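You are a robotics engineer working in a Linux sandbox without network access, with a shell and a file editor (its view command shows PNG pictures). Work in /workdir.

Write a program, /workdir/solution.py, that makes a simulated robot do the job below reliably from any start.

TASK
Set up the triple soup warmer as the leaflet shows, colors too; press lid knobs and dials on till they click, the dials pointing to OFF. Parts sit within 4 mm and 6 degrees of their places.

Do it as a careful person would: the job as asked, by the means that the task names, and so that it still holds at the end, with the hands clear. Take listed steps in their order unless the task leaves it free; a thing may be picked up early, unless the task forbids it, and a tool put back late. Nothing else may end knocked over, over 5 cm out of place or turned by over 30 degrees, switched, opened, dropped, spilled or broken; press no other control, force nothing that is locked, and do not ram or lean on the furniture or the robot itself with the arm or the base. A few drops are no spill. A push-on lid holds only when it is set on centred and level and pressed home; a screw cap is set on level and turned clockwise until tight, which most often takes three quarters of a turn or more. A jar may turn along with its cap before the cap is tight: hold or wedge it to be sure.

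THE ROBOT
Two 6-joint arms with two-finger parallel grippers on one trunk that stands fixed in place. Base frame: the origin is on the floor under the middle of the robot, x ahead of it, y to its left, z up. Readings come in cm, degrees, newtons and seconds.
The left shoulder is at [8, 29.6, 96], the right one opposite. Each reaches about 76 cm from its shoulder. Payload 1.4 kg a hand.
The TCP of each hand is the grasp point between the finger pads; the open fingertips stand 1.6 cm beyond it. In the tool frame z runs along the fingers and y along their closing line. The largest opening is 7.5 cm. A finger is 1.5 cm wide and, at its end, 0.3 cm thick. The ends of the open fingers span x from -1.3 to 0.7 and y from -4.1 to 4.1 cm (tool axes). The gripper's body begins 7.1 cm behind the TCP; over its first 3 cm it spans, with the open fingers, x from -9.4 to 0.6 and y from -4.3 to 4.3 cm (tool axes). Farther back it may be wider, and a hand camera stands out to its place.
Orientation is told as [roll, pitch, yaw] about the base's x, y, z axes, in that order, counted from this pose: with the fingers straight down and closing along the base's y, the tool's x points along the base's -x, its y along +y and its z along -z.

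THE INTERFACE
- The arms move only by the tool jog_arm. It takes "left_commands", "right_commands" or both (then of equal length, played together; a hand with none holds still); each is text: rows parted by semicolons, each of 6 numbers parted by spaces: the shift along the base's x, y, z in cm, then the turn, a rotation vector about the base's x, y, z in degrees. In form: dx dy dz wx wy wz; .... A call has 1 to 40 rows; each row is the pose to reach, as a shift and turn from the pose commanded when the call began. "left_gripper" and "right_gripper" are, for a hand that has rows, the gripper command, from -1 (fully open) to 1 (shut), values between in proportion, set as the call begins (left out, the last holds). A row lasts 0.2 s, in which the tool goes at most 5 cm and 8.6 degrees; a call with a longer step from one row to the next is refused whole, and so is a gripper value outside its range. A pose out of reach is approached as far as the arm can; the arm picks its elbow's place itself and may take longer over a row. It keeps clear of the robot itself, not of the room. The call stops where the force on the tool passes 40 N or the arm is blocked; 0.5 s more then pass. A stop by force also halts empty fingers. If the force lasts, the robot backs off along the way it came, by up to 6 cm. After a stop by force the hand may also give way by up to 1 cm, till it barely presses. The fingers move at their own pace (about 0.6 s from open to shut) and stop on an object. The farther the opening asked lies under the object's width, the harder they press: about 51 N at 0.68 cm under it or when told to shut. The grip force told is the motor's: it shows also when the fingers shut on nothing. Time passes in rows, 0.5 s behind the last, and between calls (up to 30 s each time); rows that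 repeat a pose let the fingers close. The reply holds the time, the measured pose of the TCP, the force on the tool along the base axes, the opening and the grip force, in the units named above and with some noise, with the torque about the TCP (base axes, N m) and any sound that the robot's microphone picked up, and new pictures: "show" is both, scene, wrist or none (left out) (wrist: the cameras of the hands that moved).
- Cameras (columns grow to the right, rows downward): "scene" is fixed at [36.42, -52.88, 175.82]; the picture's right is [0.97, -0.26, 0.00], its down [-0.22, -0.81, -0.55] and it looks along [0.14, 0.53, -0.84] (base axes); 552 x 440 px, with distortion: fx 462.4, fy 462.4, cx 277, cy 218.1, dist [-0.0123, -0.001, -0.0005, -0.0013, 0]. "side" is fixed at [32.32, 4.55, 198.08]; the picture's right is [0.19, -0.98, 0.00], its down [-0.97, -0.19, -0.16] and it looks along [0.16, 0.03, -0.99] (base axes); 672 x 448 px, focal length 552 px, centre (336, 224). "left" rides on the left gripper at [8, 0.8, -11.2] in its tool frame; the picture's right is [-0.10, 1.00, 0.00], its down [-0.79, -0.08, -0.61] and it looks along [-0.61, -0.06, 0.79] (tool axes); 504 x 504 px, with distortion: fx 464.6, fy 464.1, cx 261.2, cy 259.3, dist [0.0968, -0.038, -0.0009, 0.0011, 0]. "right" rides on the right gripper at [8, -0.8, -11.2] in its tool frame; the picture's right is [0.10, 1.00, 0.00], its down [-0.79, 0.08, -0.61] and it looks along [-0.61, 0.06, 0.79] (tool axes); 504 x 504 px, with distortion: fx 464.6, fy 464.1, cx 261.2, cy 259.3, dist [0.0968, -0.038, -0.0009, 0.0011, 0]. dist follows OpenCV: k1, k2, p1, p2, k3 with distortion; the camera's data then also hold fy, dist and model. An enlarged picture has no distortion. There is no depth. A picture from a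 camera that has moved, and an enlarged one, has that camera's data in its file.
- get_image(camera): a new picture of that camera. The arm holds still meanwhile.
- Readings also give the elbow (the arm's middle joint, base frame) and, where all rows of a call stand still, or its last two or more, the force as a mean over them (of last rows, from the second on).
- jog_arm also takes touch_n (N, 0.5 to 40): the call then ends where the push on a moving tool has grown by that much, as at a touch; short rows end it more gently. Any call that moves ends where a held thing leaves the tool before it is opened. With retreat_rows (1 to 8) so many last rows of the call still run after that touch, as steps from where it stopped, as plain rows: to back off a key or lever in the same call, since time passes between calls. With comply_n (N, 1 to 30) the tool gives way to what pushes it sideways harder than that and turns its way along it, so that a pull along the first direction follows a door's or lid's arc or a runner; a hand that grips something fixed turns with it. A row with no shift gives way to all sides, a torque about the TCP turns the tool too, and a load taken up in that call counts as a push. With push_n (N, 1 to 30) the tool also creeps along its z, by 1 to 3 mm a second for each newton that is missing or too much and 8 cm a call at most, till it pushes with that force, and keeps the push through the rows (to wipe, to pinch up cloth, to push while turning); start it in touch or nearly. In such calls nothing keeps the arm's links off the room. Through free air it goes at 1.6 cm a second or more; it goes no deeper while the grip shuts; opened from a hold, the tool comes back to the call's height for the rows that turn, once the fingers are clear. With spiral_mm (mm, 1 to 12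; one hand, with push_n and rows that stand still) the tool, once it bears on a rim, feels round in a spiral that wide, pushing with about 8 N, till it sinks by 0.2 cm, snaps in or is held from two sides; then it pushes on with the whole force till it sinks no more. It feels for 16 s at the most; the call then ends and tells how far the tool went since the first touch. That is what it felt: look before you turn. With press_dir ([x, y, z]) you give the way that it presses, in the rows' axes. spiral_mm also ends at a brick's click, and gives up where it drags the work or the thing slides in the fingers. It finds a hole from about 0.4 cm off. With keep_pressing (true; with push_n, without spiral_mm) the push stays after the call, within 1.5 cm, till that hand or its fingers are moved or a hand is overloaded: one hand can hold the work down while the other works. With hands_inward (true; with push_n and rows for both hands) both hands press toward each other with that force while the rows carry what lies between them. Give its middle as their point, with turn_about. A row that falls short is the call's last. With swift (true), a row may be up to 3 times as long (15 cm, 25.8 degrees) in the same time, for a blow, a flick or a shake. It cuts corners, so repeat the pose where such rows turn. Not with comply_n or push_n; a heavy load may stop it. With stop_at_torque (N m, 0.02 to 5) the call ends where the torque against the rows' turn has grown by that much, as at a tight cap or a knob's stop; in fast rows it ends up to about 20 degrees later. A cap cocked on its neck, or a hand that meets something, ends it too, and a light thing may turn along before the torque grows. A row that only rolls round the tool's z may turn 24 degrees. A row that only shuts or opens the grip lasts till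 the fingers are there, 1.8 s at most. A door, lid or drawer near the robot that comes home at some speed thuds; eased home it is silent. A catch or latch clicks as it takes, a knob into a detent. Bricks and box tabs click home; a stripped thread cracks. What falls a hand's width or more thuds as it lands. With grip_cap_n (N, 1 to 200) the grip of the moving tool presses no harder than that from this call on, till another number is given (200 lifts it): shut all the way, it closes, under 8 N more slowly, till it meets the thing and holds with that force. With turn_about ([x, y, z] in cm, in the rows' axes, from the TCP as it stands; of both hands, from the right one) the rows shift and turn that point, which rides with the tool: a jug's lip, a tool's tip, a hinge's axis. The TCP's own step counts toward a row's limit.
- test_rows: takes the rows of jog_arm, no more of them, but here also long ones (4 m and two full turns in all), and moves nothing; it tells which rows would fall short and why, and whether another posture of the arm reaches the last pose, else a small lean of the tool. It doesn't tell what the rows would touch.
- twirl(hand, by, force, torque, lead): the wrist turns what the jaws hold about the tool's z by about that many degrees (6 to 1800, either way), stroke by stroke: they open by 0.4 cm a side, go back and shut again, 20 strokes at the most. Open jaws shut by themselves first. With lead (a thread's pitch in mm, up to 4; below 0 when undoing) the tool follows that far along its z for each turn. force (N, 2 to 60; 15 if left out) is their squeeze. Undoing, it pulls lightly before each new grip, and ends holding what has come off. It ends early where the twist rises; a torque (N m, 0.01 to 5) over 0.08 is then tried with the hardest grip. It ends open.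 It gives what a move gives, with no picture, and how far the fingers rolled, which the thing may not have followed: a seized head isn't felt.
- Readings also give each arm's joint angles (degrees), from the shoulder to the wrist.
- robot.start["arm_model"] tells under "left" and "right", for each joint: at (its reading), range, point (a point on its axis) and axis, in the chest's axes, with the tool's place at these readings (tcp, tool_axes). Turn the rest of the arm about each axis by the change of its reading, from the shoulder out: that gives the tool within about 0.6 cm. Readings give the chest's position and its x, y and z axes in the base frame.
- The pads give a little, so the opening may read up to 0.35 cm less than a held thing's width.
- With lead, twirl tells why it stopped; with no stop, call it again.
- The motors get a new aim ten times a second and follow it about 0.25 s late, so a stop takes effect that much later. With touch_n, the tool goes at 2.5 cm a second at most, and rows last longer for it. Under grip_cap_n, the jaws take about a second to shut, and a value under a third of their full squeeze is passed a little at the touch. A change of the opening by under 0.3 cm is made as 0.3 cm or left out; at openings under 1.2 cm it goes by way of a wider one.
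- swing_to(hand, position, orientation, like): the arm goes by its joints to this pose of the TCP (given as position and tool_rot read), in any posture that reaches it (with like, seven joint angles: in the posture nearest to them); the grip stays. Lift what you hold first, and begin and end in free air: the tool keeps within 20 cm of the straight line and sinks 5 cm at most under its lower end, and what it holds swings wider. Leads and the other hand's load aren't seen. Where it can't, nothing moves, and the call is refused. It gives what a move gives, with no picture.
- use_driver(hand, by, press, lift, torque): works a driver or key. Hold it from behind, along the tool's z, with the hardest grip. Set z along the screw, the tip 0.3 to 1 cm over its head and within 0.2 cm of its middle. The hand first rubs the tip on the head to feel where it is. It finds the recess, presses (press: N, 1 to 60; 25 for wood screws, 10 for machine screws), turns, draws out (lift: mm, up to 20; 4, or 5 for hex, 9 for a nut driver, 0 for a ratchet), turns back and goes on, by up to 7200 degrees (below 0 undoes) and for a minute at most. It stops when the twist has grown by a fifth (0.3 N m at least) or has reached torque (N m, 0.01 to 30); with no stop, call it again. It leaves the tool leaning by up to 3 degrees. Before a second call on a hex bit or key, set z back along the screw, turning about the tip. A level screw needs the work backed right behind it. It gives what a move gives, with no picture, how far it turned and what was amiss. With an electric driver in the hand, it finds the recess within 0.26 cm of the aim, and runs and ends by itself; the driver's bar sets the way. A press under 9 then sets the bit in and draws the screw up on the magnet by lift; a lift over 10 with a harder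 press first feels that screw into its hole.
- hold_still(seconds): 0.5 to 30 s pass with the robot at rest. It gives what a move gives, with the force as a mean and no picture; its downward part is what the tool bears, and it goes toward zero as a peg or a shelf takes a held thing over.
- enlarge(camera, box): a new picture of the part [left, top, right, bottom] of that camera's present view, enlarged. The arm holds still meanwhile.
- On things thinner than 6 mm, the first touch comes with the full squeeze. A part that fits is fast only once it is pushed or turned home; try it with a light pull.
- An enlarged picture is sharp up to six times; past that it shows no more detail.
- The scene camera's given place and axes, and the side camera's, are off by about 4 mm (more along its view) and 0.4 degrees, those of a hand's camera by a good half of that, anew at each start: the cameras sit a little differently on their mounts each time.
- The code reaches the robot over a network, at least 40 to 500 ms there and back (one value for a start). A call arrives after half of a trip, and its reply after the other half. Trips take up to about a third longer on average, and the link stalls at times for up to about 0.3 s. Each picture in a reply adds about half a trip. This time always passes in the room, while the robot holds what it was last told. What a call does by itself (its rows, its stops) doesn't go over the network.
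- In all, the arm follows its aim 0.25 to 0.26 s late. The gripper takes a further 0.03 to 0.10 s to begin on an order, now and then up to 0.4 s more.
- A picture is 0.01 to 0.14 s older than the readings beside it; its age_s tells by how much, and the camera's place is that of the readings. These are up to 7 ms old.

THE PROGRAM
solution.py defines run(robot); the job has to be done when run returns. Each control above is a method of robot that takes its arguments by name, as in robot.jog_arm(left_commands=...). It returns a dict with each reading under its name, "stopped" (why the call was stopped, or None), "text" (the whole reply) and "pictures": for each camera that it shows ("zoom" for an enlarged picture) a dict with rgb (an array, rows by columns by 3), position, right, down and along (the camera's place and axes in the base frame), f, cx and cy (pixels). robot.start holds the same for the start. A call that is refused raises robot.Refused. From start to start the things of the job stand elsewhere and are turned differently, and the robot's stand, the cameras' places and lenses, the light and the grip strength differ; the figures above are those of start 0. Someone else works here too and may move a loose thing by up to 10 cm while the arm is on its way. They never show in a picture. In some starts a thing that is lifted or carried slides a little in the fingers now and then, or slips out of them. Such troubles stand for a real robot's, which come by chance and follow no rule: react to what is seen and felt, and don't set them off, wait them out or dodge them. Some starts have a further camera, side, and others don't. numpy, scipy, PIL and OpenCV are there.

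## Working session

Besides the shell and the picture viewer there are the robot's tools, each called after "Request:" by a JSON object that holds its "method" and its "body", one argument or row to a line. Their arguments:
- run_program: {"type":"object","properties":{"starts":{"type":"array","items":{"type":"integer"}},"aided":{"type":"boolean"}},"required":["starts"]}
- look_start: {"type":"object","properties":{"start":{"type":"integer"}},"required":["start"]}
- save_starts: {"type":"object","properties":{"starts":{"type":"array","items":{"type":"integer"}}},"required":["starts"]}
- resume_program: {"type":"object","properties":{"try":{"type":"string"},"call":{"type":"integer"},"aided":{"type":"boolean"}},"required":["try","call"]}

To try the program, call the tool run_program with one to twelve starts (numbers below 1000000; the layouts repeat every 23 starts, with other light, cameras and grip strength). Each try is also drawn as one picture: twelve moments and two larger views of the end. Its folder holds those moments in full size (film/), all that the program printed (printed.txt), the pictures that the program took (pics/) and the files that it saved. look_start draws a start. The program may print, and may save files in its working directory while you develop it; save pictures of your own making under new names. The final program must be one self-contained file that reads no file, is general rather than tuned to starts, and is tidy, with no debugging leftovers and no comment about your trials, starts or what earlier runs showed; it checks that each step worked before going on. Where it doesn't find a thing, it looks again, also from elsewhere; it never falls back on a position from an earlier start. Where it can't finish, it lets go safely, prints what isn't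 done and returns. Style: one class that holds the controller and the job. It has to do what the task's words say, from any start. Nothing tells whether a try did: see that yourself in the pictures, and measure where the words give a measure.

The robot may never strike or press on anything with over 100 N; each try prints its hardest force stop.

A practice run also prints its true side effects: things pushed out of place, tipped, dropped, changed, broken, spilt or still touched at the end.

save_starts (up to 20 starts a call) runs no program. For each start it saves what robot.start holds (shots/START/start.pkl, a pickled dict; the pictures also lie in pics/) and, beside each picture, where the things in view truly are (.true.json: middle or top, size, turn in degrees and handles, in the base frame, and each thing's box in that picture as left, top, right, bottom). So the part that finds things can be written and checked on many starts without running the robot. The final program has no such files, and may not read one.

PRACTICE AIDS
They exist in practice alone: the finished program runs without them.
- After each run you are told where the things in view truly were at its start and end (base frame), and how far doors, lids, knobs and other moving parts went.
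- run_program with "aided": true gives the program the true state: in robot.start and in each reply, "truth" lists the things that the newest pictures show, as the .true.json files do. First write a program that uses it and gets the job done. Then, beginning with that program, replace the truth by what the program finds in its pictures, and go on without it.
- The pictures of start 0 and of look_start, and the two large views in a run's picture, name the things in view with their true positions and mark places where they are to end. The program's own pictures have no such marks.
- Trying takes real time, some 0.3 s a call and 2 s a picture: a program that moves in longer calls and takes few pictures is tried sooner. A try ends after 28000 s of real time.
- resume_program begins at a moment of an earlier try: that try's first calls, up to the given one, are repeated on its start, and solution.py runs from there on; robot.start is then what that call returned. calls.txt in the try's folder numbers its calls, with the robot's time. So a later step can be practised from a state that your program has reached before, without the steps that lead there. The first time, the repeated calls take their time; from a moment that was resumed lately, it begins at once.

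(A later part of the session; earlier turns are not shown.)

```bash
cd /workdir; cat src/a_geometry.py src/b_kit.py
```

```text
"""Set up the triple soup warmer with two soft arms.

Every thing, camera and hand is a frame in one Kalman filter. Pictures correct the
frames by matching edge models, so the hands' pose errors are learnt on the way.
Each part is then looked at, gripped, measured in the hand, aligned over its seat,
set down or pressed home, and checked. Units are cm, degrees and newtons.
"""
from types import SimpleNamespace as Record

import cv2
import numpy as np
from scipy.optimize import linear_sum_assignment
from scipy.spatial import ConvexHull
from scipy.spatial.transform import Rotation

# ---------------------------------------------------------------- rigid motions

DOWN = np.diag([-1.0, 1.0, -1.0])
UP = np.array([0.0, 0.0, 1.0])


def turn(vector):
    return Rotation.from_rotvec(vector, degrees=True).as_matrix()


def turn_vector(matrix):
    return Rotation.from_matrix(matrix).as_rotvec(degrees=True)


def rigid(rotation=np.eye(3), position=(0, 0, 0)):
    pose = np.eye(4)
    pose[:3, :3], pose[:3, 3] = rotation, position
    return pose


def at(x=0.0, y=0.0, z=0.0, yaw=0.0):
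    return rigid(turn([0, 0, yaw]), (x, y, z))


def inverse(pose):
    return rigid(pose[:3, :3].T, -pose[:3, :3].T @ pose[:3, 3])


def carry(pose, points):
    return np.asarray(points, float) @ pose[:3, :3].T + pose[:3, 3]


def screw(twist, pivot=np.zeros(3)):
    """The motion that turns about the pivot by twist[3:] and shifts it by twist[:3]."""
    rotation = turn(twist[3:])
    return rigid(rotation, pivot + twist[:3] - rotation @ pivot)


def between(start, end):
    """The twist about the start's origin that leads from one pose to the other."""
    return np.r_[end[:3, 3] - start[:3, 3], turn_vector(end[:3, :3] @ start[:3, :3].T)]


def lever(arm):
    """Maps a twist about some point to the same twist about that point plus arm."""
    matrix = np.eye(6)
    matrix[:3, 3:] = np.radians(np.cross(np.eye(3), arm)).T
    return matrix


def in_world(pose):
    """Maps a twist in a frame's own axes to one in world axes about the world's origin."""
    return lever(-pose[:3, 3]) @ np.kron(np.eye(2), pose[:3, :3])


def heading(pose):
    return np.degrees(np.arctan2(pose[1, 0] - pose[0, 1], pose[0, 0] + pose[1, 1]))


def lean(pose):
    return np.degrees(np.arccos(np.clip(pose[2, 2], -1, 1)))


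def levelled(pose):
    return at(*pose[:3, 3], heading(pose))


def wrap(angle, period=360):
    return (angle + period / 2) % period - period / 2


def unit(vectors):
    return vectors / (np.linalg.norm(vectors, axis=-1, keepdims=True) + 1e-12)


def pointing(azimuth, tilt):
    """Tool axes with level jaws and the fingers tilted from straight down toward azimuth."""
    return turn([0, 0, azimuth]) @ turn([0, -tilt, 0]) @ DOWN


# ---------------------------------------------------------------- edge and solid models

SAMPLE_STEP = 0.08


def edge(centres, tangents, radius=0.0, slope=0.0):
    """Edge samples: sharp ones, or with a radius the two outlines of a round surface."""
    count = len(centres)
    rank = (np.arange(count) * 0.618034 + 0.3) % 1
    sides = (1, -1) if np.any(radius) else (1,)
    return np.vstack([np.c_[centres, unit(np.broadcast_to(tangents, (count, 3))),
                            np.broadcast_to(radius, count), np.full(count, slope),
                            np.full(count, side), rank] for side in sides])


def spread_along(length):
    count = max(2, int(length / SAMPLE_STEP))
    return (np.arange(count) + 1.0) / (count + 1)


def line(*corners, radius=0.0):
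    corners = np.array(corners, float)
    return np.vstack([edge(a + np.outer(spread_along(np.linalg.norm(b - a)), b - a), b - a, radius)
                      for a, b in zip(corners, corners[1:])])


def ring(radius, z, x=0.0, y=0.0):
    angle = 2 * np.pi * spread_along(2 * np.pi * radius)
    cos, sin = np.cos(angle), np.sin(angle)
    return edge(np.c_[x + radius * cos, y + radius * sin, z + 0 * cos], np.c_[-sin, cos, 0 * cos])


def flank(low, high, x=0.0, y=0.0):
    """The outlines of an upright cone between two (radius, z) rings."""
    (r0, z0), (r1, z1) = low, high
    length = np.hypot(r1 - r0, z1 - z0)
    share, slope = spread_along(length), (r0 - r1) / length
    radius = (r0 + share * (r1 - r0)) * length / (z1 - z0)
    z = z0 + share * (z1 - z0) - slope * radius
    return edge(np.c_[x + 0 * z, y + 0 * z, z], UP, radius, slope)


def rim(half_x, half_y, z, x=0.0, y=0.0):
    signs = ((-1, -1), (1, -1), (1, 1), (-1, 1), (-1, -1))
    return line(*[(x + i * half_x, y + j * half_y, z) for i, j in signs])


def posts(half_x, half_y, z0, z1, x=0.0, y=0.0):
    return np.vstack([line((x + i * half_x, y + j * half_y, z0), (x + i * half_x, y + j * half_y, z1))
                      for i in (-1, 1) for j in (-1, 1)])


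def block(half_x, half_y, z0, z1, x=0.0, y=0.0):
    return np.array([(x + i * half_x, y + j * half_y, z) for i in (-1, 1) for j in (-1, 1) for z in (z0, z1)])


def drum(*profile, x=0.0, y=0.0, sides=16):
    angle = np.arange(sides) * 2 * np.pi / sides
    return np.vstack([np.c_[x + r * np.cos(angle), y + r * np.sin(angle), z + 0 * angle] for r, z in profile])


def beam(start, end, radius):
    corners = np.vstack([np.eye(3), -np.eye(3), unit(block(1, 1, -1, 1))]) * radius
    return np.vstack([start + corners, end + corners])


def solid(corners):
    """A convex solid as its planes, with a ball round it."""
    planes = np.unique(ConvexHull(corners).equations.round(5), axis=0)
    centre = corners.mean(0)
    return Record(planes=planes, centre=centre, size=np.linalg.norm(corners - centre, axis=1).max())


def skin(corners, step):
    """Points on the surface of a convex solid, about one step apart."""
    points = []
    for triangle in corners[ConvexHull(corners).simplices]:
        n = int(np.linalg.norm(triangle - np.roll(triangle, 1, 0), axis=1).max() / step) + 1
        points += [np.dot((i, j, n - i - j), triangle) / n for i in range(n + 1) for j in range(n + 1 - i)]
    points = np.vstack([corners, points])
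    return points[np.unique(np.round(points / step), axis=0, return_index=True)[1]]


def shape(edges, bodies, open_bodies=(), step=1.0):
    """A thing's edges, the solids that hide what lies behind it, and those and the points that can collide."""
    solids = [solid(body) for body in bodies]
    return Record(edges=np.vstack(edges), solids=solids, bulk=solids + [solid(body) for body in open_bodies],
                  cloud=np.vstack([skin(body, step) for body in [*bodies, *open_bodies]]))


def placed(solids, pose):
    back = inverse(pose)
    return [Record(planes=s.planes @ back, centre=carry(pose, s.centre), size=s.size) for s in solids]


def gaps(solids, poses, cloud, enough=3.0):
    """The least distance of a cloud of points from each solid (rows) at each of its poses (columns)."""
    points = (cloud @ poses[:, :3, :3].transpose(0, 2, 1) + poses[:, None, :3, 3]).reshape(-1, 3)
    squares, least = (points ** 2).sum(1), np.full((len(solids), len(poses)), enough)
    for row, s in zip(least, solids):
        near = np.flatnonzero(squares - 2 * points @ s.centre < (s.size + enough) ** 2 - s.centre @ s.centre)
        np.minimum.at(row, near // len(cloud), (points[near] @ s.planes[:, :3].T + s.planes[:, 3]).max(1))
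    return least


def hidden(solids, points, eye):
    """Which points lie behind a solid as seen from the eye."""
    rays = eye - points
    directions = unit(rays)
    covered = np.zeros(len(points), bool)
    for s in solids:
        offset = s.centre - eye
        near = np.flatnonzero(~covered & (offset @ offset - (directions @ offset) ** 2 < s.size ** 2))
        if len(near):
            height = points[near] @ s.planes[:, :3].T + s.planes[:, 3] + 0.03
            rate = rays[near] @ s.planes[:, :3].T
            cross = -height / np.where(np.abs(rate) < 1e-9, 1e-9, rate)
            enter = np.where(rate <= -1e-9, cross, 0).max(1)
            leave = np.where(rate > -1e-9, cross, 1).min(1)
            covered[near] = np.maximum(enter, 0) < np.minimum(leave, 1)
    return covered


def outline(edges, eye):
    """Where edge samples appear from the eye: points, their outward normals, and which exist."""
    centre, axis, radius, slope, side = edges[:, :3], edges[:, 3:6], edges[:, 6], edges[:, 7], edges[:, 8]
    distance = np.linalg.norm(eye - centre, axis=1)
    sight = (eye - centre) / distance[:, None]
    across = unit(np.cross(axis, sight))
    toward = np.cross(across, axis)
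    facing = (toward * sight).sum(1)
    a = (radius / distance - slope * (axis * sight).sum(1)) / np.maximum(facing, 1e-6)
    b = 1 - slope ** 2 - a ** 2
    normal = slope[:, None] * axis + a[:, None] * toward + (side * np.sqrt(np.abs(b)))[:, None] * across
    return centre + radius[:, None] * normal, normal, np.where(b > 0.05, facing, 0)


# ---------------------------------------------------------------- the kit, as measured

TABLE, TRAY, LEDGE, DECK = 74.0, 0.8, 3.6, 7.2
BAYS = (13.5, 0.0, -13.5)
SLOT, PIN, SOCKET, CUP_RING = (-9.5, 3.4), (-9.4, -3.4), (7.16, 0.0), (9.04, -6.75)


def warmer_shape():
    edges = [rim(6.5, 21.5, DECK), posts(6.5, 21.5, LEDGE, DECK),
             line((-6.6, -21.45, 3.55), (-12.25, -21.45, 3.55), (-12.25, 21.45, 3.55), (-6.6, 21.45, 3.55)),
             ring(2.55, 5.32, *CUP_RING), ring(2.28, 5.32, *CUP_RING), ring(2.55, 2.03, *CUP_RING),
             flank((2.55, 2.03), (2.55, 5.32), *CUP_RING)]
    bodies = [block(6.5, 21.5, 0, DECK), block(2.9, 21.5, 0, LEDGE, -9.4),
              drum((2.55, 2.03), (2.55, 5.32), x=CUP_RING[0], y=CUP_RING[1])]
    for y in BAYS:
        slot, pin, socket = ((px, py + y) for px, py in (SLOT, PIN, SOCKET))
        edges += [ring(5.215, DECK, 0, y), rim(0.68, 2.68, 4.75, *slot), posts(0.68, 2.68, LEDGE, 4.75, *slot),
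                  flank((0.3, LEDGE), (0.3, 4.68), *pin),
                  rim(0.64, 1.57, 7.12, *socket), posts(0.64, 1.57, 4.5, 7.12, *socket)]
        bodies += [block(0.68, 2.68, LEDGE, 4.75, *slot), block(0.2, 0.2, LEDGE, 4.8, *pin),
                   block(0.64, 1.57, 4.5, 7.12, *socket)]
    return shape(edges, bodies, step=6)


def tray_shape(half_x, half_y, holders=()):
    edges, bodies = [rim(half_x - 0.06, half_y - 0.06, TRAY - 0.06)], [block(half_x, half_y, 0, TRAY)]
    for y, hx, hy, top in holders:
        edges += [rim(hx, hy, top, 0, y), posts(hx, hy, TRAY, top, 0, y)]
        bodies.append(block(hx, hy, TRAY, top, 0, y))
    return shape(edges, bodies, step=6)


def dial_shape():
    return shape([ring(1.39, 1.79), ring(1.5, 0.04), flank((1.5, 0.05), (1.49, 1.6))],
                 [drum((1.5, 0), (1.49, 1.6), (1.39, 1.8))])


def knob_shape():
    return shape([ring(1.4, 2.12), ring(0.9, 0), flank((0.87, 0), (0.95, 0.52)),
                  flank((0.95, 0.52), (1.38, 1.3)), flank((1.38, 1.3), (1.4, 2.12))],
                 [drum((0.88, 0), (0.95, 0.52)), drum((0.95, 0.52), (1.38, 1.3), (1.4, 2.12), (0.6, 2.36))])


def marker_shape():
    return shape([rim(0.275, 2.285, 3.79), rim(0.275, 2.285, 0.01), posts(0.275, 2.285, 0, 3.8)],
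                 [block(0.28, 2.29, 0, 3.8)])


def rest_shape():
    half = [(2.02, 3.6), (2.02, 6.67), (1.93, 7.22), (1.6, 7.7), (1.03, 7.97)]
    loop = half + [(-y, z) for y, z in half[::-1]]
    edges = [line(*[(x, y, z) for y, z in loop], radius=0.175) for x in (-0.655, 0.655)]
    edges += [rim(0.84, 2.36, 3.54), rim(0.84, 2.36, 2.28), posts(0.84, 2.36, 2.4, 3.4),
              rim(0.25, 1.2, 0), posts(0.25, 1.2, 0, 2.2)]
    return shape(edges, [block(0.84, 2.36, 2.28, 3.54), block(0.25, 1.2, 0, 2.28)],
                 [np.array([(x, 1.08 * y, z + 0.15) for y, z in loop for x in (-0.83, 0.83)])])


def cup_shape():
    return shape([ring(2.02, 7.95), ring(1.87, 7.99), ring(2.02, 0), flank((2.035, 0), (2.035, 8))],
                 [drum((2.03, 0), (2.03, 7.95))])


def crock_shape():
    return shape([ring(5.62, 7.17), ring(4.67, 7.17), ring(5.63, 6.33), ring(4.67, 0.25),
                  flank((4.68, 0.5), (5.05, 6.3))],
                 [drum((4.63, 0), (5.0, 6.33), sides=24), drum((5.64, 6.33), (5.62, 7.17), sides=24)])


def lid_shape():
    return shape([ring(5.2, 0.975), ring(5.2, 0.73), ring(4.09, 1.08), ring(0.895, 2.83), ring(0.895, 1.85),
                  flank((0.895, 1.85), (0.895, 2.83)), flank((0.38, 2.83), (0.38, 3.85))],
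                 [drum((5.2, 0.73), (5.2, 0.975), sides=24), drum((0.895, 1.85), (0.895, 2.83)),
                  block(0.25, 0.25, 2.83, 4)], [drum((4.4, 0), (4.1, 1.1), (1, 1.8))])


def finger_shape(side):
    """One finger, with its pad in the plane y = 0 and its back toward side."""
    back = [(x, side * y, z) for x, y, z in ((0.65, 0.32, 1.35), (0.73, 0.5, 0), (0.79, 0.61, -1),
                                             (0.84, 0.86, -2), (0.93, 1.41, -3.5))]
    front = [(x, side * 0.06, z) for x, z in ((-0.72, 1.35), (-1.91, 0), (-3.14, -2), (-4.1, -3.5))]
    sections = [[(near, 0, z), (near, side * thick, z), (far, 0, z), (far, side * thin, z)]
                for z, near, far, thick, thin in ((1.6, 0.65, -0.45, 0.28, 0.25), (0, 0.7, -1.88, 0.48, 0.35),
                                                  (-1.5, 0.8, -2.8, 0.7, 0.45), (-5.6, 1, -5.4, 2.4, 1))]
    return shape([line(*back), line(*front)],
                 [np.vstack(sections[:3]), np.vstack(sections[2:]), block(5, 1.4, -7.1, -5.6, -4.4, side * 1.4)])


def camera_bodies(mount):
    return [carry(mount, block(1, 1, -1, 1)), beam(np.array([-2, 0, -12.3]), mount[:3, 3], 0.5)]


HAND_BODIES = [block(5, 4.3, -10.1, -6.2, -4.4), drum((3, -20), (3, -10), x=-4.4, sides=8)]
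HAND_SOLIDS = [solid(body) for body in HAND_BODIES]
FINGERS = finger_shape(1), finger_shape(-1)
SHAPES = dict(warmer=warmer_shape(), tray=tray_shape(14, 13.5),
              rack=tray_shape(3.5, 21, [(y, 0.52, 2.69, 1.95) for y in (-3.5, -10.5, -17.5)]
                              + [(y, 0.66, 1.52, 2.95) for y in (3.5, 10.5, 17.5)]),
              dial=dial_shape(), knob=knob_shape(), marker=marker_shape(), rest=rest_shape(),
              cup=cup_shape(), crock=crock_shape(), lid=lid_shape())

# The boards of the kit: their shape, the side of the warmer to search first, and the parts that they bring.
BOARDS = {
    "warmer": ("warmer", None, []),
    "crock tray": ("tray", (-6, 40), [("crock", 7.2, -6.8), ("crock", -7.2, 6.8), ("crock", 7.2, 6.8),
                                      ("cup", -7.2, -6.8)]),
    "lid tray": ("tray", (-6, -38), [("lid", -7.2, -6.8), ("lid", 7.2, 6.8), ("lid", 7.2, -6.8)]
                 + [(kind, x, 11 - 4.8 * i) for kind, x in (("dial", -10.5), ("knob", -4.5)) for i in range(3)]),
    "rack": ("rack", (-18, 0), [("rest", 0, y) for y in (17.5, 10.5, 3.5)]
             + [("marker", 0, y) for y in (-3.5, -10.5, -17.5)]),
}

# The leaflet's steps in their order, each with its seats from left to right, and the colours in that order.
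LEAFLET = {
    "dial": [(PIN[0], PIN[1] + y, LEDGE) for y in BAYS],
    "marker": [(SLOT[0], SLOT[1] + y, LEDGE) for y in BAYS],
    "rest": [(SOCKET[0], y, 4.85) for y in BAYS],
    "cup": [(*CUP_RING, 2.3)],
    "crock": [(0, y, 0.87) for y in BAYS],
    "lid": [(0, 0, 6.44)] * 3,
    "knob": [(0, 0, 2.83)] * 3,
}
STACKED_ON = {"lid": "crock", "knob": "lid"}
COLOURS, COLOURED = ("cream", "red", "green"), ("marker", "crock")


def handling(width, opening, tips, entry, drops=(0.1,), ahead=0.0, walls=(0,), symmetry=0, flat=False, press=False):
    """How a kind of part is handled.

    width, opening: between the pads, holding and coming down; tips: height of the fingertips on the part;
    ahead, walls: the pads' place ahead of and beside its axis; entry: depth of its seat; drops: heights to let go at;
    symmetry: the turn after which it looks the same (0 if round); flat: it is gripped square and can't stand alone.
    """
    return Record(**locals())


HANDLING = dict(
    dial=handling(3.0, 4.6, 0.4, 1.25, symmetry=360, press=True),
    marker=handling(4.6, 6.2, 1.9, 1.15, symmetry=360, flat=True),
    rest=handling(4.4, 6.0, 5.4, 2.3, (0.1, 0.6, 1.1), ahead=0.45, symmetry=180, flat=True),
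    cup=handling(4.07, 5.3, 6.3, 3.0, (0.2, 1.0, 1.6, 2.1)),
    crock=handling(1.0, 2.6, 5.9, 6.35, (0.6,), walls=(-5.15, 5.15)),
    lid=handling(1.8, 3.8, 1.95, 0.75),
    knob=handling(2.8, 4.4, 0.7, 1.2, press=True),
)

# Space to keep out of, and where the hands wait and look from, as position, then azimuth and tilt.
ROOM = [solid(block(45, 70, 50, TABLE, 81.5, 18)), solid(block(60, 10, 50, 150, 50, -62))]
LEAFLET_SPACE = solid(np.array([(x, y, z) for x, z in ((13, 0), (25, 35), (45, 35), (45, 0)) for y in (-30, 30)]))
PARKS = dict(left=((25, 44, 99), (15, 12)), right=((25, -36, 99), (0, 12)))
OUTLOOKS = [("left", (44, 18, 98), (-10, 5)), ("right", (44, -16, 95), (15, 5)), ("left", (46, 50, 99), (25, 10)),
            ("left", (40, 28, 100), (0, 5)), ("left", (40, 6, 100), (-25, 5)), ("right", (42, -4, 98), (45, 15))]
```

```bash
cd /workdir; cat src/c_helpers.py
```

```text
# ---------------------------------------------------------------- the arms

SHOULDER, LINKS, ELBOW_KINK = np.array([2.0, 96.0]), np.array([26.4, 25.23, 7.4]), 13.76
WRIST = np.array([-4.4, 0.0, -16.63])
JOINT_RANGE = np.array([[-120, -30, 22, -86, 30, -116], [120, 116, 150, 86, 150, 116]])
FRICTION = np.array([0.22, 0.95, 0.48, 0.35, 0.5, 0.42])
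STIFFNESS = np.array([80.0, 80.0, 80.0, 10.0, 10.0, 10.0])
PAD, FINGERTIP = np.array([-0.15, 0.0, 0.75]), np.array([0.65, 0.0, 1.6])
BACKLASH = np.array([0.1, 0.03, 0.0, 0.0, 0.12, 0.05])
SWAY, SWAY_RANGE = np.array([0.13, 0.13, 0.13, 0.3, 0.4, 0.25]), 40.0


def joint_points(side, q):
    """Shoulder, elbow and the two wrist points of the left (+1) or right (-1) arm."""
    angles = np.radians(np.cumsum(q[1:4]) - [0, ELBOW_KINK, 0])
    plane = SHOULDER + np.cumsum(np.r_[[[0, 0]], LINKS[:, None] * np.c_[np.sin(angles), np.cos(angles)]], axis=0)
    yaw = np.radians(-side * q[0])
    return np.c_[6 + plane[:, 0] * np.cos(yaw), 30 * side + plane[:, 0] * np.sin(yaw), plane[:, 1]]


def forward(side, q):
    wrist = Rotation.from_euler("YXZ", [q[1:4].sum() - 180, side * (q[4] - 90), side * q[5]], degrees=True)
    rotation = turn([0, 0, -side * q[0]]) @ wrist.as_matrix() @ DOWN
    return rigid(rotation, joint_points(side, q)[3] - rotation @ WRIST)


def joints_for(side, pose):
    """Joint angles for one or many tool poses; out of reach, the elbow comes out straight."""
    x, y, z = (pose[..., :3, :3] @ WRIST + pose[..., :3, 3] - (6, 30 * side, 0)).T
    yaw = np.degrees(np.arctan2(y, x))
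    hand = turn(np.multiply.outer(-yaw, UP)) @ pose[..., :3, :3] @ DOWN
    pitch, sway, roll = Rotation.from_matrix(hand).as_euler("YXZ", degrees=True).T
    out = np.hypot(x, y) - SHOULDER[0] + LINKS[2] * np.sin(np.radians(pitch))
    up = z - SHOULDER[1] + LINKS[2] * np.cos(np.radians(pitch))
    upper, lower = LINKS[:2]
    bend = np.arccos(np.clip((out ** 2 + up ** 2 - upper ** 2 - lower ** 2) / (2 * upper * lower), -1, 1))
    shoulder = np.degrees(np.arctan2(out, up) - np.arctan2(lower * np.sin(bend), upper + lower * np.cos(bend)))
    elbow = np.degrees(bend) + ELBOW_KINK
    return np.stack([-side * yaw, shoulder, elbow, pitch + 180 - shoulder - elbow, 90 + side * sway, side * roll], -1)


def joint_room(q):
    """How many degrees the joints keep from their limits."""
    return np.minimum(q - JOINT_RANGE[0], JOINT_RANGE[1] - q).min(-1)


def joint_twists(side, q):
    """Columns: the tool's twist for one degree of each joint."""
    pose = forward(side, q)
    return np.array([between(pose, forward(side, q + step)) * 100 for step in np.eye(6) / 100]).T


def lead_for(side, q, force):
    """How far the joints' aims must lie beyond their angles for the tool to push with this force."""
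    return np.degrees(np.degrees(joint_twists(side, q)[:3]).T @ force / 100 / STIFFNESS)


def grasps_for(rule):
    """Tool poses in a part's frame, by wall, tilt and azimuth, and their tilts."""
    tilts, azimuths = np.arange(2.0, 70, 3), (0, 180) if rule.flat else range(0, 360, 8)
    poses = np.zeros((len(rule.walls), len(tilts), len(azimuths), 4, 4))
    spins = np.array([at(yaw=azimuth) for azimuth in azimuths])
    for i, wall in enumerate(rule.walls):
        for j, tilt in enumerate(tilts):
            axes = pointing(0, tilt)
            poses[i, j] = spins @ rigid(axes, (rule.ahead - axes[0] @ PAD, wall, rule.tips - axes[2] @ FINGERTIP))
    return poses, tilts[:, None]


def straight_line(start, end):
    twist = between(start, end)
    count = int(max(np.linalg.norm(twist[:3]), np.linalg.norm(twist[3:]) / 3)) + 1
    return np.array([screw(twist * (i + 1) / count, start[:3, 3]) @ start for i in range(count)])


# ---------------------------------------------------------------- pictures

DIRECTIONS, FAINT = 12, 0.25
FIT_SLACK, GROUP_SLACK = [0.02] * 3 + [0.06] * 3, [0.2] * 3 + [0.5] * 3


def camera_pose(picture):
    axes = np.array([picture["right"], picture["down"], picture["along"]], float).T
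    return rigid(Rotation.from_matrix(axes).as_matrix(), picture["position"])


def lens_of(picture):
    return Record(focal=np.array([picture["f"], picture.get("fy", picture["f"])]),
                  centre=np.array([picture["cx"], picture["cy"]]) - 0.5,
                  dist=picture.get("dist", np.zeros(5)), size=np.array(picture["rgb"].shape[1::-1]))


def project(lens, points):
    """Pixels of points given in the camera's frame."""
    depth = np.maximum(points[..., 2], 0.5)
    x, y = points[..., 0] / depth, points[..., 1] / depth
    k1, k2, p1, p2, k3 = lens.dist
    r = np.minimum(x * x + y * y, 1.2)
    gain = 1 + r * (k1 + r * (k2 + r * k3))
    return np.stack([x * gain + 2 * p1 * x * y + p2 * (r + 2 * x * x),
                     y * gain + p1 * (r + 2 * y * y) + 2 * p2 * x * y], -1) * lens.focal + lens.centre


def framed(lens, points, margin=4):
    pixels = project(lens, points)
    return (points[:, 2] > 2) & (pixels > margin).all(1) & (pixels < lens.size - margin).all(1)


def sample(image, pixels):
    pixels = pixels.astype(np.float32)
    return cv2.remap(image, pixels[..., 0], pixels[..., 1], cv2.INTER_LINEAR, borderMode=cv2.BORDER_REPLICATE)


def digest(picture):
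    """A picture with its gradients, ready for matching."""
    image = cv2.GaussianBlur(picture["rgb"].astype(np.float32), (0, 0), 0.8)
    return Record(lens=lens_of(picture), image=image, maps={},
                  dx=cv2.Sobel(image, cv2.CV_32F, 1, 0) / 8, dy=cv2.Sobel(image, cv2.CV_32F, 0, 1) / 8,
                  gain=(cv2.GaussianBlur(image, (0, 0), 1.2) + 8) ** -0.5)


def edge_maps(view, blur):
    """For each direction, how much nearer than usual each pixel lies to such an edge."""
    if not view.maps:
        dx, dy = (cv2.GaussianBlur(d, (0, 0), 0.7) * view.gain for d in (view.dx, view.dy))
        xx, xy, yy = (dx * dx).sum(2), (dx * dy).sum(2), (dy * dy).sum(2)
        angle, strength = np.arctan2(2 * xy, xx - yy) / 2, np.sqrt(np.hypot(2 * xy, xx - yy))
        parts = [(200 * strength * f(angle)).astype(np.int16) for f in (np.cos, np.sin)]
        ridges = (cv2.Canny(*parts, 200 * FAINT, 300 * FAINT, L2gradient=True) > 0) * strength / (strength + 3 * FAINT)
        view.maps[0] = [ridges * (np.abs(wrap(np.degrees(angle) - 180 * k / DIRECTIONS, 180)) < 17)
                        for k in range(DIRECTIONS)]
    if blur not in view.maps:
        disc = cv2.getStructuringElement(cv2.MORPH_ELLIPSE, (2 * blur + 1,) * 2)
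        near = [cv2.GaussianBlur(cv2.dilate(m, disc), (0, 0), 0.7 * blur) for m in view.maps[0]]
        view.maps[blur] = np.pad([m - 0.7 * cv2.blur(m, (12 * blur + 9,) * 2) for m in near], ((0, 0), (1, 1), (1, 1)))
    return view.maps[blur]


def edge_score(view, poses, points, tangents, blur):
    """How well the edge samples fit the picture at each of many poses in the camera's frame."""
    maps, scores = edge_maps(view, blur), []
    ends = np.vstack([points, points + 0.05 * tangents]).astype(np.float32)
    for batch in np.array_split(poses.astype(np.float32), len(poses) // 1000 + 1):
        pixels, ahead = np.split(project(view.lens, ends @ batch[:, :3, :3].transpose(0, 2, 1) + batch[:, None, :3, 3]), 2, 1)
        along = ahead - pixels
        direction = np.rint(np.arctan2(along[..., 0], -along[..., 1]) * DIRECTIONS / np.pi).astype(int) % DIRECTIONS
        cell = np.clip(np.rint(pixels) + 1, 0, view.lens.size + 1).astype(int)
        scores.append(maps[direction, cell[..., 1], cell[..., 0]].mean(1))
    return np.concatenate(scores)


def edge_motion(lens, points, tangents, pivot):
    """Pixels and normals of edge samples, and their motion along the normals for a twist about the pivot."""
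    pixels = project(lens, points)
    along = unit(project(lens, points + 0.01 * tangents) - pixels)
    normals = np.c_[-along[:, 1], along[:, 0]]
    shifts = np.stack([((project(lens, points + step) - pixels) * normals).sum(1) * 100 for step in np.eye(3) / 100], 1)
    return pixels, normals, np.c_[shifts, np.radians(np.cross(points - pivot, shifts))]


def edges_across(view, pixels, normals, reach):
    """Offsets and weights of the picture's edges along each normal."""
    steps = np.arange(-reach - 1, reach + 1.01)
    along = normals[:, ::-1] * (1, -1)
    grid = pixels[:, None] + steps[:, None] * normals[:, None]
    dx, dy = (sum(sample(d, grid + k * along[:, None]) for k in (-1.5, 0, 1.5)) / 3 for d in (view.dx, view.dy))
    nx, ny = normals[:, 0, None, None], normals[:, 1, None, None]
    across, gain = dx * nx + dy * ny, sample(view.gain, grid)
    strength = np.linalg.norm(across * gain, axis=2) - 1.2 * np.linalg.norm((dx * ny - dy * nx) * gain, axis=2)
    slope = np.linalg.norm(across, axis=2)
    a, b, c = slope[:, :-2], slope[:, 1:-1], slope[:, 2:]
    strength = np.maximum(strength[:, 1:-1] - 0.6 * FAINT, 0) * ((b > a) & (b >= c))
    return steps[1:-1] + np.clip(0.5 * (a - c) / np.minimum(a - 2 * b + c, -1e-6), -1, 1), strength / (strength + 2 * FAINT)


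def likely_twists(view, points, tangents, pivot, cov, random):
    """The few best twists of an edge model within its uncertainty, by a coarse-to-fine search."""
    few = slice(None, None, len(points) // 130 + 1)
    points, tangents = points[few], tangents[few]
    root = np.linalg.cholesky(cov)
    motion = edge_motion(view.lens, points, tangents, pivot)[2] @ root
    power, modes = np.linalg.eigh(motion.T @ motion / len(points))
    root, reach = root @ modes, np.sqrt(np.abs(power)) + 1e-6
    if reach.max() < 1:
        return [np.zeros(6)]
    cells = {blur: np.prod(np.maximum(1, 3 * reach / blur)) for blur in (1, 2, 4)}
    blur = min([b for b in cells if cells[b] < 1500], default=4)
    draws = random.normal(size=(int(np.clip(2 * cells[blur], 300, 40000)), 6)) * 1.4 * (reach > blur / 3)
    for blur in [b for b in (4, 2, 1) if b <= blur] + [1]:
        twists = draws @ root.T
        poses = np.zeros((len(draws), 3, 4))
        poses[:, :, :3], poses[:, :, 3] = turn(twists[:, 3:]), pivot + twists[:, :3]
        score = edge_score(view, poses, points - pivot, tangents, blur) - (draws ** 2).sum(1) / 200
        best = []
        for i in np.argsort(-score)[:400]:
            if len(best) < 24 and (not best or np.linalg.norm((draws[best] - draws[i]) * reach, axis=1).min() > 1.3 * blur):
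                best.append(i)
        leaders = [twists[i] for i in best[:4] if score[i] > score[best[0]] - 0.05]
        kept = draws[best + best[:4] * 3]
        draws = np.vstack([kept] + [kept + random.normal(size=kept.shape) * np.minimum(0.7, 0.6 * blur / reach)
                                    for _ in range(20)])
    return leaders


def settle(view, points, tangents, pivot, cov, twist):
    """Fits an edge model to the nearest edges: its twist, the information gained and the share that fits."""
    prior = np.linalg.inv(cov)
    for widths in ((1.8, 1.5, 1.2), (1.2, 1.0, 0.8), (0.8, 0.8)):
        pose = screw(twist, pivot)
        moved = carry(pose, points)
        pixels, normals, motion = edge_motion(view.lens, moved, tangents @ pose[:3, :3].T, pivot + twist[:3])
        offsets, weights = edges_across(view, pixels, normals, 5)
        scatter = 0.5 ** 2 + (0.025 * view.lens.focal[0] / moved[:, 2]) ** 2
        step = np.zeros(6)
        for width in widths:
            misses = offsets - (motion @ step)[:, None]
            belief = weights * np.exp(-misses ** 2 / (2 * width ** 2 * np.maximum(1, scatter[:, None])))
            belief /= 0.15 + belief.sum(1, keepdims=True)
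            share = 1 / (scatter * (4 + belief.sum() / 25))
            information = motion.T @ (motion * (belief.sum(1) * share)[:, None])
            step = np.linalg.solve(information + prior, motion.T @ ((belief * offsets).sum(1) * share) - prior @ twist)
        twist = twist + step
    found, tolerance = np.minimum(3 * weights, 1), np.maximum(1, np.sqrt(scatter))[:, None]
    hits = (found * (np.abs(misses) < tolerance)).max(1).mean()
    chance = min(0.5, (found * (np.abs(misses) > 2) * tolerance / 3.5).sum(1).mean())
    return Record(twist=twist, information=information, count=len(points), quality=(hits - chance) / (1 - chance),
                  score=belief.sum(1).mean() - twist @ prior @ twist / 150)
```

```bash
cd /workdir; cat src/d_estimate.py
```

```text
# ---------------------------------------------------------------- the controller and the job

class SoupWarmerJob:
    def __init__(self, robot):
        self.robot = robot
        self.random = np.random.default_rng(0)
        self.frames, self.things, self.cov = [], [], np.zeros((0, 0))
        self.boards, self.seats = {}, []
        pictures = robot.start["pictures"]
        self.fixed = [self.add_camera(name, None, camera_pose(pictures[name]), pictures[name], 0.5, 0.4)
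                      for name in ("scene", "side") if name in pictures]
        self.arms = [self.add_arm("left", 1), self.add_arm("right", -1)]

    # ------------------------------------------------------------ frames and their filter

    def add_frame(self, name, parent, pose, sigma, **more):
        size = len(self.cov)
        self.cov = np.pad(self.cov, (0, 6))
        frame = Record(name=name, parent=parent, pose=pose, slots=slice(size, size + 6),
                       basis=np.eye(6), learnt=np.zeros(6), **more)
        self.frames.append(frame)
        self.loosen(frame, sigma)
        return frame

    def add_camera(self, name, parent, pose, picture, shift, swing):
        return self.add_frame(name, parent, pose, [shift] * 3 + [swing] * 3, lens=lens_of(picture))

    def add_arm(self, name, side):
        start, arm = self.robot.start, Record(name=name, side=side, slack=np.zeros(6), load=None, finger_fits=0)
        arm.base = self.add_frame(name + " base", None, at(8, 30 * side, 96), [0.4] * 3 + [0.2, 0.5, 0.2])
        arm.flange = self.add_frame(name + " joints", arm.base, np.eye(4), [0.5, 1.0, 1.0, 2.0, 1.5, 3.5])
        arm.bend = self.add_frame(name + " bend", arm.flange, np.eye(4), [0.25] * 3 + [0.5] * 3)
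        arm.hand = self.add_frame(name + " hand", arm.bend, np.eye(4), SWAY)
        arm.fingers = [self.add_frame("finger", arm.hand, np.eye(4), np.zeros(6), kind="finger", shape=shape_)
                       for shape_ in FINGERS]
        self.take_reading(arm, start)
        arm.aim, arm.sag = arm.q, np.zeros(6)
        arm.mount = inverse(arm.read) @ camera_pose(start["pictures"][name])
        arm.camera = self.add_camera(name, arm.hand, arm.mount, start["pictures"][name], 0.2, 0.25)
        arm.body = shape([np.zeros((0, 10))], camera_bodies(arm.mount), step=0.9)
        arm.cloud = np.vstack([arm.body.cloud] + [skin(body, 2.2) for body in HAND_BODIES])
        return arm

    def take_reading(self, arm, reply):
        angles = reply[arm.name + "_tool_rot"]
        self.set_read(arm, rigid(Rotation.from_euler("xyz", angles, degrees=True).as_matrix() @ DOWN,
                                 reply[arm.name + "_position"]))
        arm.gap, arm.force = reply[arm.name + "_finger_gap"], np.array(reply[arm.name + "_wrist_force"])
        for finger, side in zip(arm.fingers, (1, -1)):
            finger.pose = at(y=side * arm.gap / 2)

    def set_read(self, arm, pose):
        """Takes in where the motors say the tool is; what was learnt about its sway fades with the way gone."""
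        q = joints_for(arm.side, pose)
        way = q - getattr(arm, "q", q)
        arm.q, arm.read, arm.slack = q, pose, np.clip(arm.slack - way, -BACKLASH, BACKLASH)
        true = q + arm.slack + arm.flange.learnt
        arm.flange.pose = at(-8, -30 * arm.side, -96) @ forward(arm.side, true)
        arm.flange.basis = np.kron(np.eye(2), arm.flange.pose[:3, :3].T) @ joint_twists(arm.side, true)
        kept = np.exp(-np.linalg.norm(way) / SWAY_RANGE)
        arm.hand.pose = screw(kept * between(np.eye(4), arm.hand.pose))
        self.remap(arm.hand, kept * np.eye(6))
        self.loosen(arm.hand, SWAY * np.sqrt(1 - kept ** 2))

    def world(self, frame):
        return np.eye(4) if frame is None else self.world(frame.parent) @ frame.pose

    def relative(self, frame, origin):
        return inverse(self.world(origin)) @ self.world(frame)

    def drift(self, frame):
        """Maps the filter's errors to a frame's twist, in world axes about the world's origin."""
        if frame is None:
            return np.zeros((6, len(self.cov)))
        matrix = self.drift(frame.parent)
        matrix[:, frame.slots] += in_world(self.world(frame)) @ frame.basis
        return matrix

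    def drift_from(self, frame, origin):
        """The same for its twist against another frame, in its own axes."""
        return np.linalg.solve(in_world(self.world(frame)), self.drift(frame) - self.drift(origin))

    def doubt(self, frame, origin):
        matrix = self.drift_from(frame, origin)
        return np.sqrt(np.abs(np.diag(matrix @ self.cov @ matrix.T)))

    def loosen(self, frame, sigma):
        self.cov[frame.slots, frame.slots] += np.diag(np.square(sigma)) if np.ndim(sigma) == 1 else sigma

    def remap(self, frame, matrix):
        self.cov[frame.slots] = matrix @ self.cov[frame.slots]
        self.cov[:, frame.slots] = self.cov[:, frame.slots] @ matrix.T

    def reset(self, frame, parent, pose, sigma):
        frame.parent, frame.pose = parent, pose
        self.remap(frame, np.zeros((6, 6)))
        self.loosen(frame, sigma)

    def hang(self, frame, parent):
        """Lets a frame ride on another one from now on."""
        change = np.eye(len(self.cov))
        change[frame.slots] = self.drift_from(frame, parent)
        self.cov = change @ self.cov @ change.T
        frame.pose, frame.parent = self.relative(frame, parent), parent

    def correct(self, matrix, cov, information, twist):
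        """The filter's update, from a fitted twist whose prior covariance was cov."""
        cross = self.cov @ matrix.T
        change = cross @ np.linalg.solve(cov, twist)
        self.cov -= cross @ information @ np.linalg.solve(np.eye(len(cov)) + cov @ information, cross.T)
        self.cov = (self.cov + self.cov.T) / 2
        for frame in self.frames:
            step = screw(frame.basis @ change[frame.slots])
            frame.pose, frame.learnt = frame.pose @ step, frame.learnt + change[frame.slots]
            if hasattr(frame, "kind") and np.trace(step) < 3.999:
                self.remap(frame, np.kron(np.eye(2), step[:3, :3].T))

    def observe(self, matrix, values, sigma):
        """The filter's update from measured values of some of its errors."""
        cov = matrix @ self.cov @ matrix.T + 1e-8 * np.eye(len(matrix))
        noise = np.diag(np.square(sigma))
        self.correct(matrix, cov, np.linalg.inv(noise), cov @ np.linalg.solve(cov + noise, values))

    def rest_on(self, part, pose):
        """Tells the filter that a part stands level at the height of this pose on its parent."""
        error = between(np.eye(4), inverse(part.pose) @ at(*part.pose[:2, 3], pose[2, 3], heading(part.pose)))
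        self.observe(self.drift_from(part, part.parent)[2:5], error[2:5], [0.04, 0.4, 0.4])

    # ------------------------------------------------------------ seeing

    def arm_solids(self, arm, links=True):
        pose = self.world(arm.hand)
        solids = placed(HAND_SOLIDS, pose)
        for finger in arm.fingers:
            solids += placed(finger.shape.solids, pose @ finger.pose)
        if links:
            points = joint_points(arm.side, arm.q)
            solids += [solid(beam(a, b, 4.2)) for a, b in zip(points, points[1:])] + placed(arm.body.solids, pose)
        return solids

    def present(self):
        return [thing for thing in self.things if not thing.lost]

    def blockers(self, camera):
        solids = [s for arm in self.arms for s in self.arm_solids(arm, camera is not arm.camera)]
        return solids + [s for thing in self.present() for s in placed(thing.shape.solids, self.world(thing))]

    def visible_edges(self, view, thing, spacing=3.5):
        """Points and tangents of the edges that a thing should show, in the camera's frame."""
        eye, pose, edges = self.world(view.camera), self.world(thing), thing.shape.edges
        points, normals, facing = outline(edges, carry(inverse(pose), eye[:3, 3]))
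        seen = inverse(eye) @ pose
        local = carry(seen, points)
        density = facing * SAMPLE_STEP * view.lens.focal[0] / np.maximum(local[:, 2], 2) / spacing
        keep = np.flatnonzero((edges[:, 9] < density) & framed(view.lens, local))
        keep = keep[~hidden(view.blockers, carry(pose, points[keep]), eye[:3, 3])]
        keep = keep[::len(keep) // 500 + 1]
        tangents = unit(edges[keep, 3:6] - edges[keep, 7:8] * normals[keep])
        return local[keep], tangents @ seen[:3, :3].T

    def fit(self, view, things, slack=FIT_SLACK, jump=None, needed=0.4):
        """Fits things to a picture as one rigid group; with jump, the first may have moved by that covariance."""
        shown = [self.visible_edges(view, thing) for thing in things]
        points, tangents = (np.vstack(part) for part in zip(*shown))
        if len(points) < 20:
            return None
        pivot = points.mean(0)
        to_pivot = np.linalg.inv(in_world(self.world(view.camera) @ at(*pivot)))
        drift = sum(len(s[0]) * self.drift(thing) for s, thing in zip(shown, things) if len(s[0])) / len(points)
        matrix = to_pivot @ (drift - self.drift(view.camera))
        cov = matrix @ self.cov @ matrix.T + np.diag(np.square(slack))
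        if jump is not None:
            cov += matrix[:, things[0].slots] @ jump @ matrix[:, things[0].slots].T
        points, tangents = points[::len(points) // 600 + 1], tangents[::len(points) // 600 + 1]
        fit = max((settle(view, points, tangents, pivot, cov, twist)
                   for twist in likely_twists(view, points, tangents, pivot, cov, self.random)), key=lambda f: f.score)
        fit.matrix, fit.cov, fit.good = matrix, cov, fit.quality > needed + 3 / fit.count
        return fit

    def accept(self, fit):
        if fit and fit.good:
            self.correct(fit.matrix, fit.cov, fit.information, fit.twist)
        return fit

    def track(self, view, thing, jump):
        """Fits one thing where it should be, or where it has slipped or been pushed to if that fits clearly better."""
        fit = self.fit(view, [thing])
        if fit and fit.quality < 0.9:
            moved = self.fit(view, [thing], jump=jump)
            if moved.good and moved.score > fit.score + 0.07:
                self.loosen(thing, jump)
                self.accept(moved)
                view.blockers = self.blockers(view.camera)
                return self.accept(self.fit(view, [thing], GROUP_SLACK))
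        return self.accept(fit)

    def jump_of(self, thing):
        """The covariance of a sudden move: a slide between the pads, or a push over the table."""
        if any(arm.load is thing for arm in self.arms):
            pad = lever(thing.pose[:3, 3] - PAD)
            root = np.kron(np.eye(2), thing.pose[:3, :3].T) @ pad @ np.diag([0.35, 0.06, 0.35, 1.5, 6, 1.5])
            return root @ root.T
        return np.diag(np.square([0.3, 0.3, 0.01, 0.02, 0.02, 0.7] if thing.parent is None
                                 else [0.5, 0.5, 0.05, 0.5, 0.5, 4]))

    def take_view(self, camera, around=None, size=11):
        """A new picture; a fixed camera's is enlarged around a point."""
        if around is None:
            picture = self.robot.get_image(camera=camera.name)["pictures"][camera.name]
        else:
            point, lens = carry(inverse(self.world(camera)), around), camera.lens
            half = lens.size * np.clip(size * lens.focal[0] / point[2] / lens.size[1], 1 / 12, 0.5)
            centre = np.clip(project(lens, point), half, lens.size - half)
            box = [int(v) for v in np.r_[centre - half, centre + half]]
            picture = self.robot.enlarge(camera=camera.name, box=box)["pictures"]["zoom"]
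        for arm in self.arms:
            if camera is arm.camera:
                self.set_read(arm, camera_pose(picture) @ inverse(arm.mount))
        view = digest(picture)
        view.camera, view.blockers = camera, self.blockers(camera)
        return view

    def study(self, view, focus=()):
        """Corrects the filter from a picture. Returns how well each thing in focus fits, None where it isn't in view."""
        for arm in self.arms:
            if view.camera is arm.camera and arm.finger_fits < 4 and arm.gap > 4 and arm.load is None:
                fit = self.accept(self.fit(view, arm.fingers, [0.08] * 3 + [0.1] * 3, needed=0.5))
                arm.finger_fits += bool(fit and fit.good)
                view.blockers = self.blockers(view.camera)
        counts = [(len(self.visible_edges(view, t)[0]), t) for t in self.present()
                  if not any(arm.load is t for arm in self.arms)]
        still = [t for count, t in sorted(counts, key=lambda pair: -pair[0]) if count >= 20]
        if still and self.doubt(view.camera, still[0])[3:].max() > 0.3:
            self.accept(self.fit(view, still, GROUP_SLACK, needed=0.25))
            view.blockers = self.blockers(view.camera)
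        others = [t for t in still if not any(t is f for f in focus)]
        for thing in others[:6] + [t for t in others[6:] if t.sightings < 2]:
            self.note(view, thing, self.accept(self.fit(view, [thing])))
        return [self.note(view, thing, self.track(view, thing, self.jump_of(thing))) for thing in focus]

    def note(self, view, thing, fit):
        """Counts a sighting and reads the thing's colour or pointer."""
        if fit and fit.good:
            thing.sightings += 1
            if thing.kind in COLOURED:
                colours = self.colours_at(view, thing, thing.shape.cloud * (0.98, 0.98, 0.99))
                if np.isfinite(colours[:, 0]).sum() > 8:
                    red, green = np.nanmedian(colours, axis=0)[:2]
                    thing.tints.append((red - green) / (red + green + 10))
            if thing.kind == "dial":
                self.read_pointer(view, thing)
        return fit and fit.good

    def colours_at(self, view, thing, points):
        eye, points = self.world(view.camera), carry(self.world(thing), points)
        local = carry(inverse(eye), points)
        colours = sample(view.image, project(view.lens, local)[None])[0]
        colours[hidden(view.blockers, points, eye[:3, 3]) | ~framed(view.lens, local)] = np.nan
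        return colours

    def read_pointer(self, view, dial):
        """Measures the dial's turn from its red stripe, which lies along its -x."""
        eye = self.relative(view.camera, dial)[:3, 3] - 1.8 * UP
        scale = view.lens.focal[0] * eye[2] / (eye @ eye)
        angles = np.arange(-180, 180, 2.0)
        rays = -np.c_[np.cos(np.radians(angles)), np.sin(np.radians(angles)), 0 * angles]
        colours = self.colours_at(view, dial, np.vstack([r * rays + 1.82 * UP for r in (0.7, 0.85, 1.0, 1.15)]))
        redness = ((colours[:, 0] - colours[:, 1]) / (colours[:, 0] + colours[:, 1] + 20)).reshape(4, -1).mean(0)
        if scale < 5 or np.isfinite(redness).mean() < 0.5:
            return
        redness -= np.nanmedian(redness)
        peak = np.nanargmax(redness)
        around = redness[(peak + np.arange(-10, 11)) % len(angles)]
        if redness[peak] > 0.06 and np.isfinite(around).all():
            weights = np.maximum(around - 0.4 * redness[peak], 0)
            angle = wrap(angles[peak] + 2 * weights @ np.arange(-10, 11) / weights.sum())
            if abs(angle) > 5 + 3 * self.doubt(dial, view.camera)[5]:
                self.loosen(dial, [0, 0, 0, 0, 0, abs(angle)])
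            self.observe(self.drift_from(dial, view.camera)[5:], [angle], [0.7 + 20 / scale])
            dial.pointer_seen = True

    def look(self, arm, focus, fixed=0):
        """Looks with a hand's camera, then with up to so many fixed ones that have the last thing in sight."""
        results = [self.study(self.take_view(arm.camera), focus)] if arm else []
        sights = [(len(self.visible_edges(Record(camera=c, lens=c.lens, blockers=self.blockers(c)), focus[-1], 0.5)[0]), i)
                  for i, c in enumerate(self.fixed if fixed else [])]
        for count, i in sorted(sights, reverse=True)[:fixed]:
            if count > 25:
                around = carry(self.world(focus[-1]), 2 * UP)
                results.append(self.study(self.take_view(self.fixed[i], around), focus))
        return [result[-1] for result in results]
```

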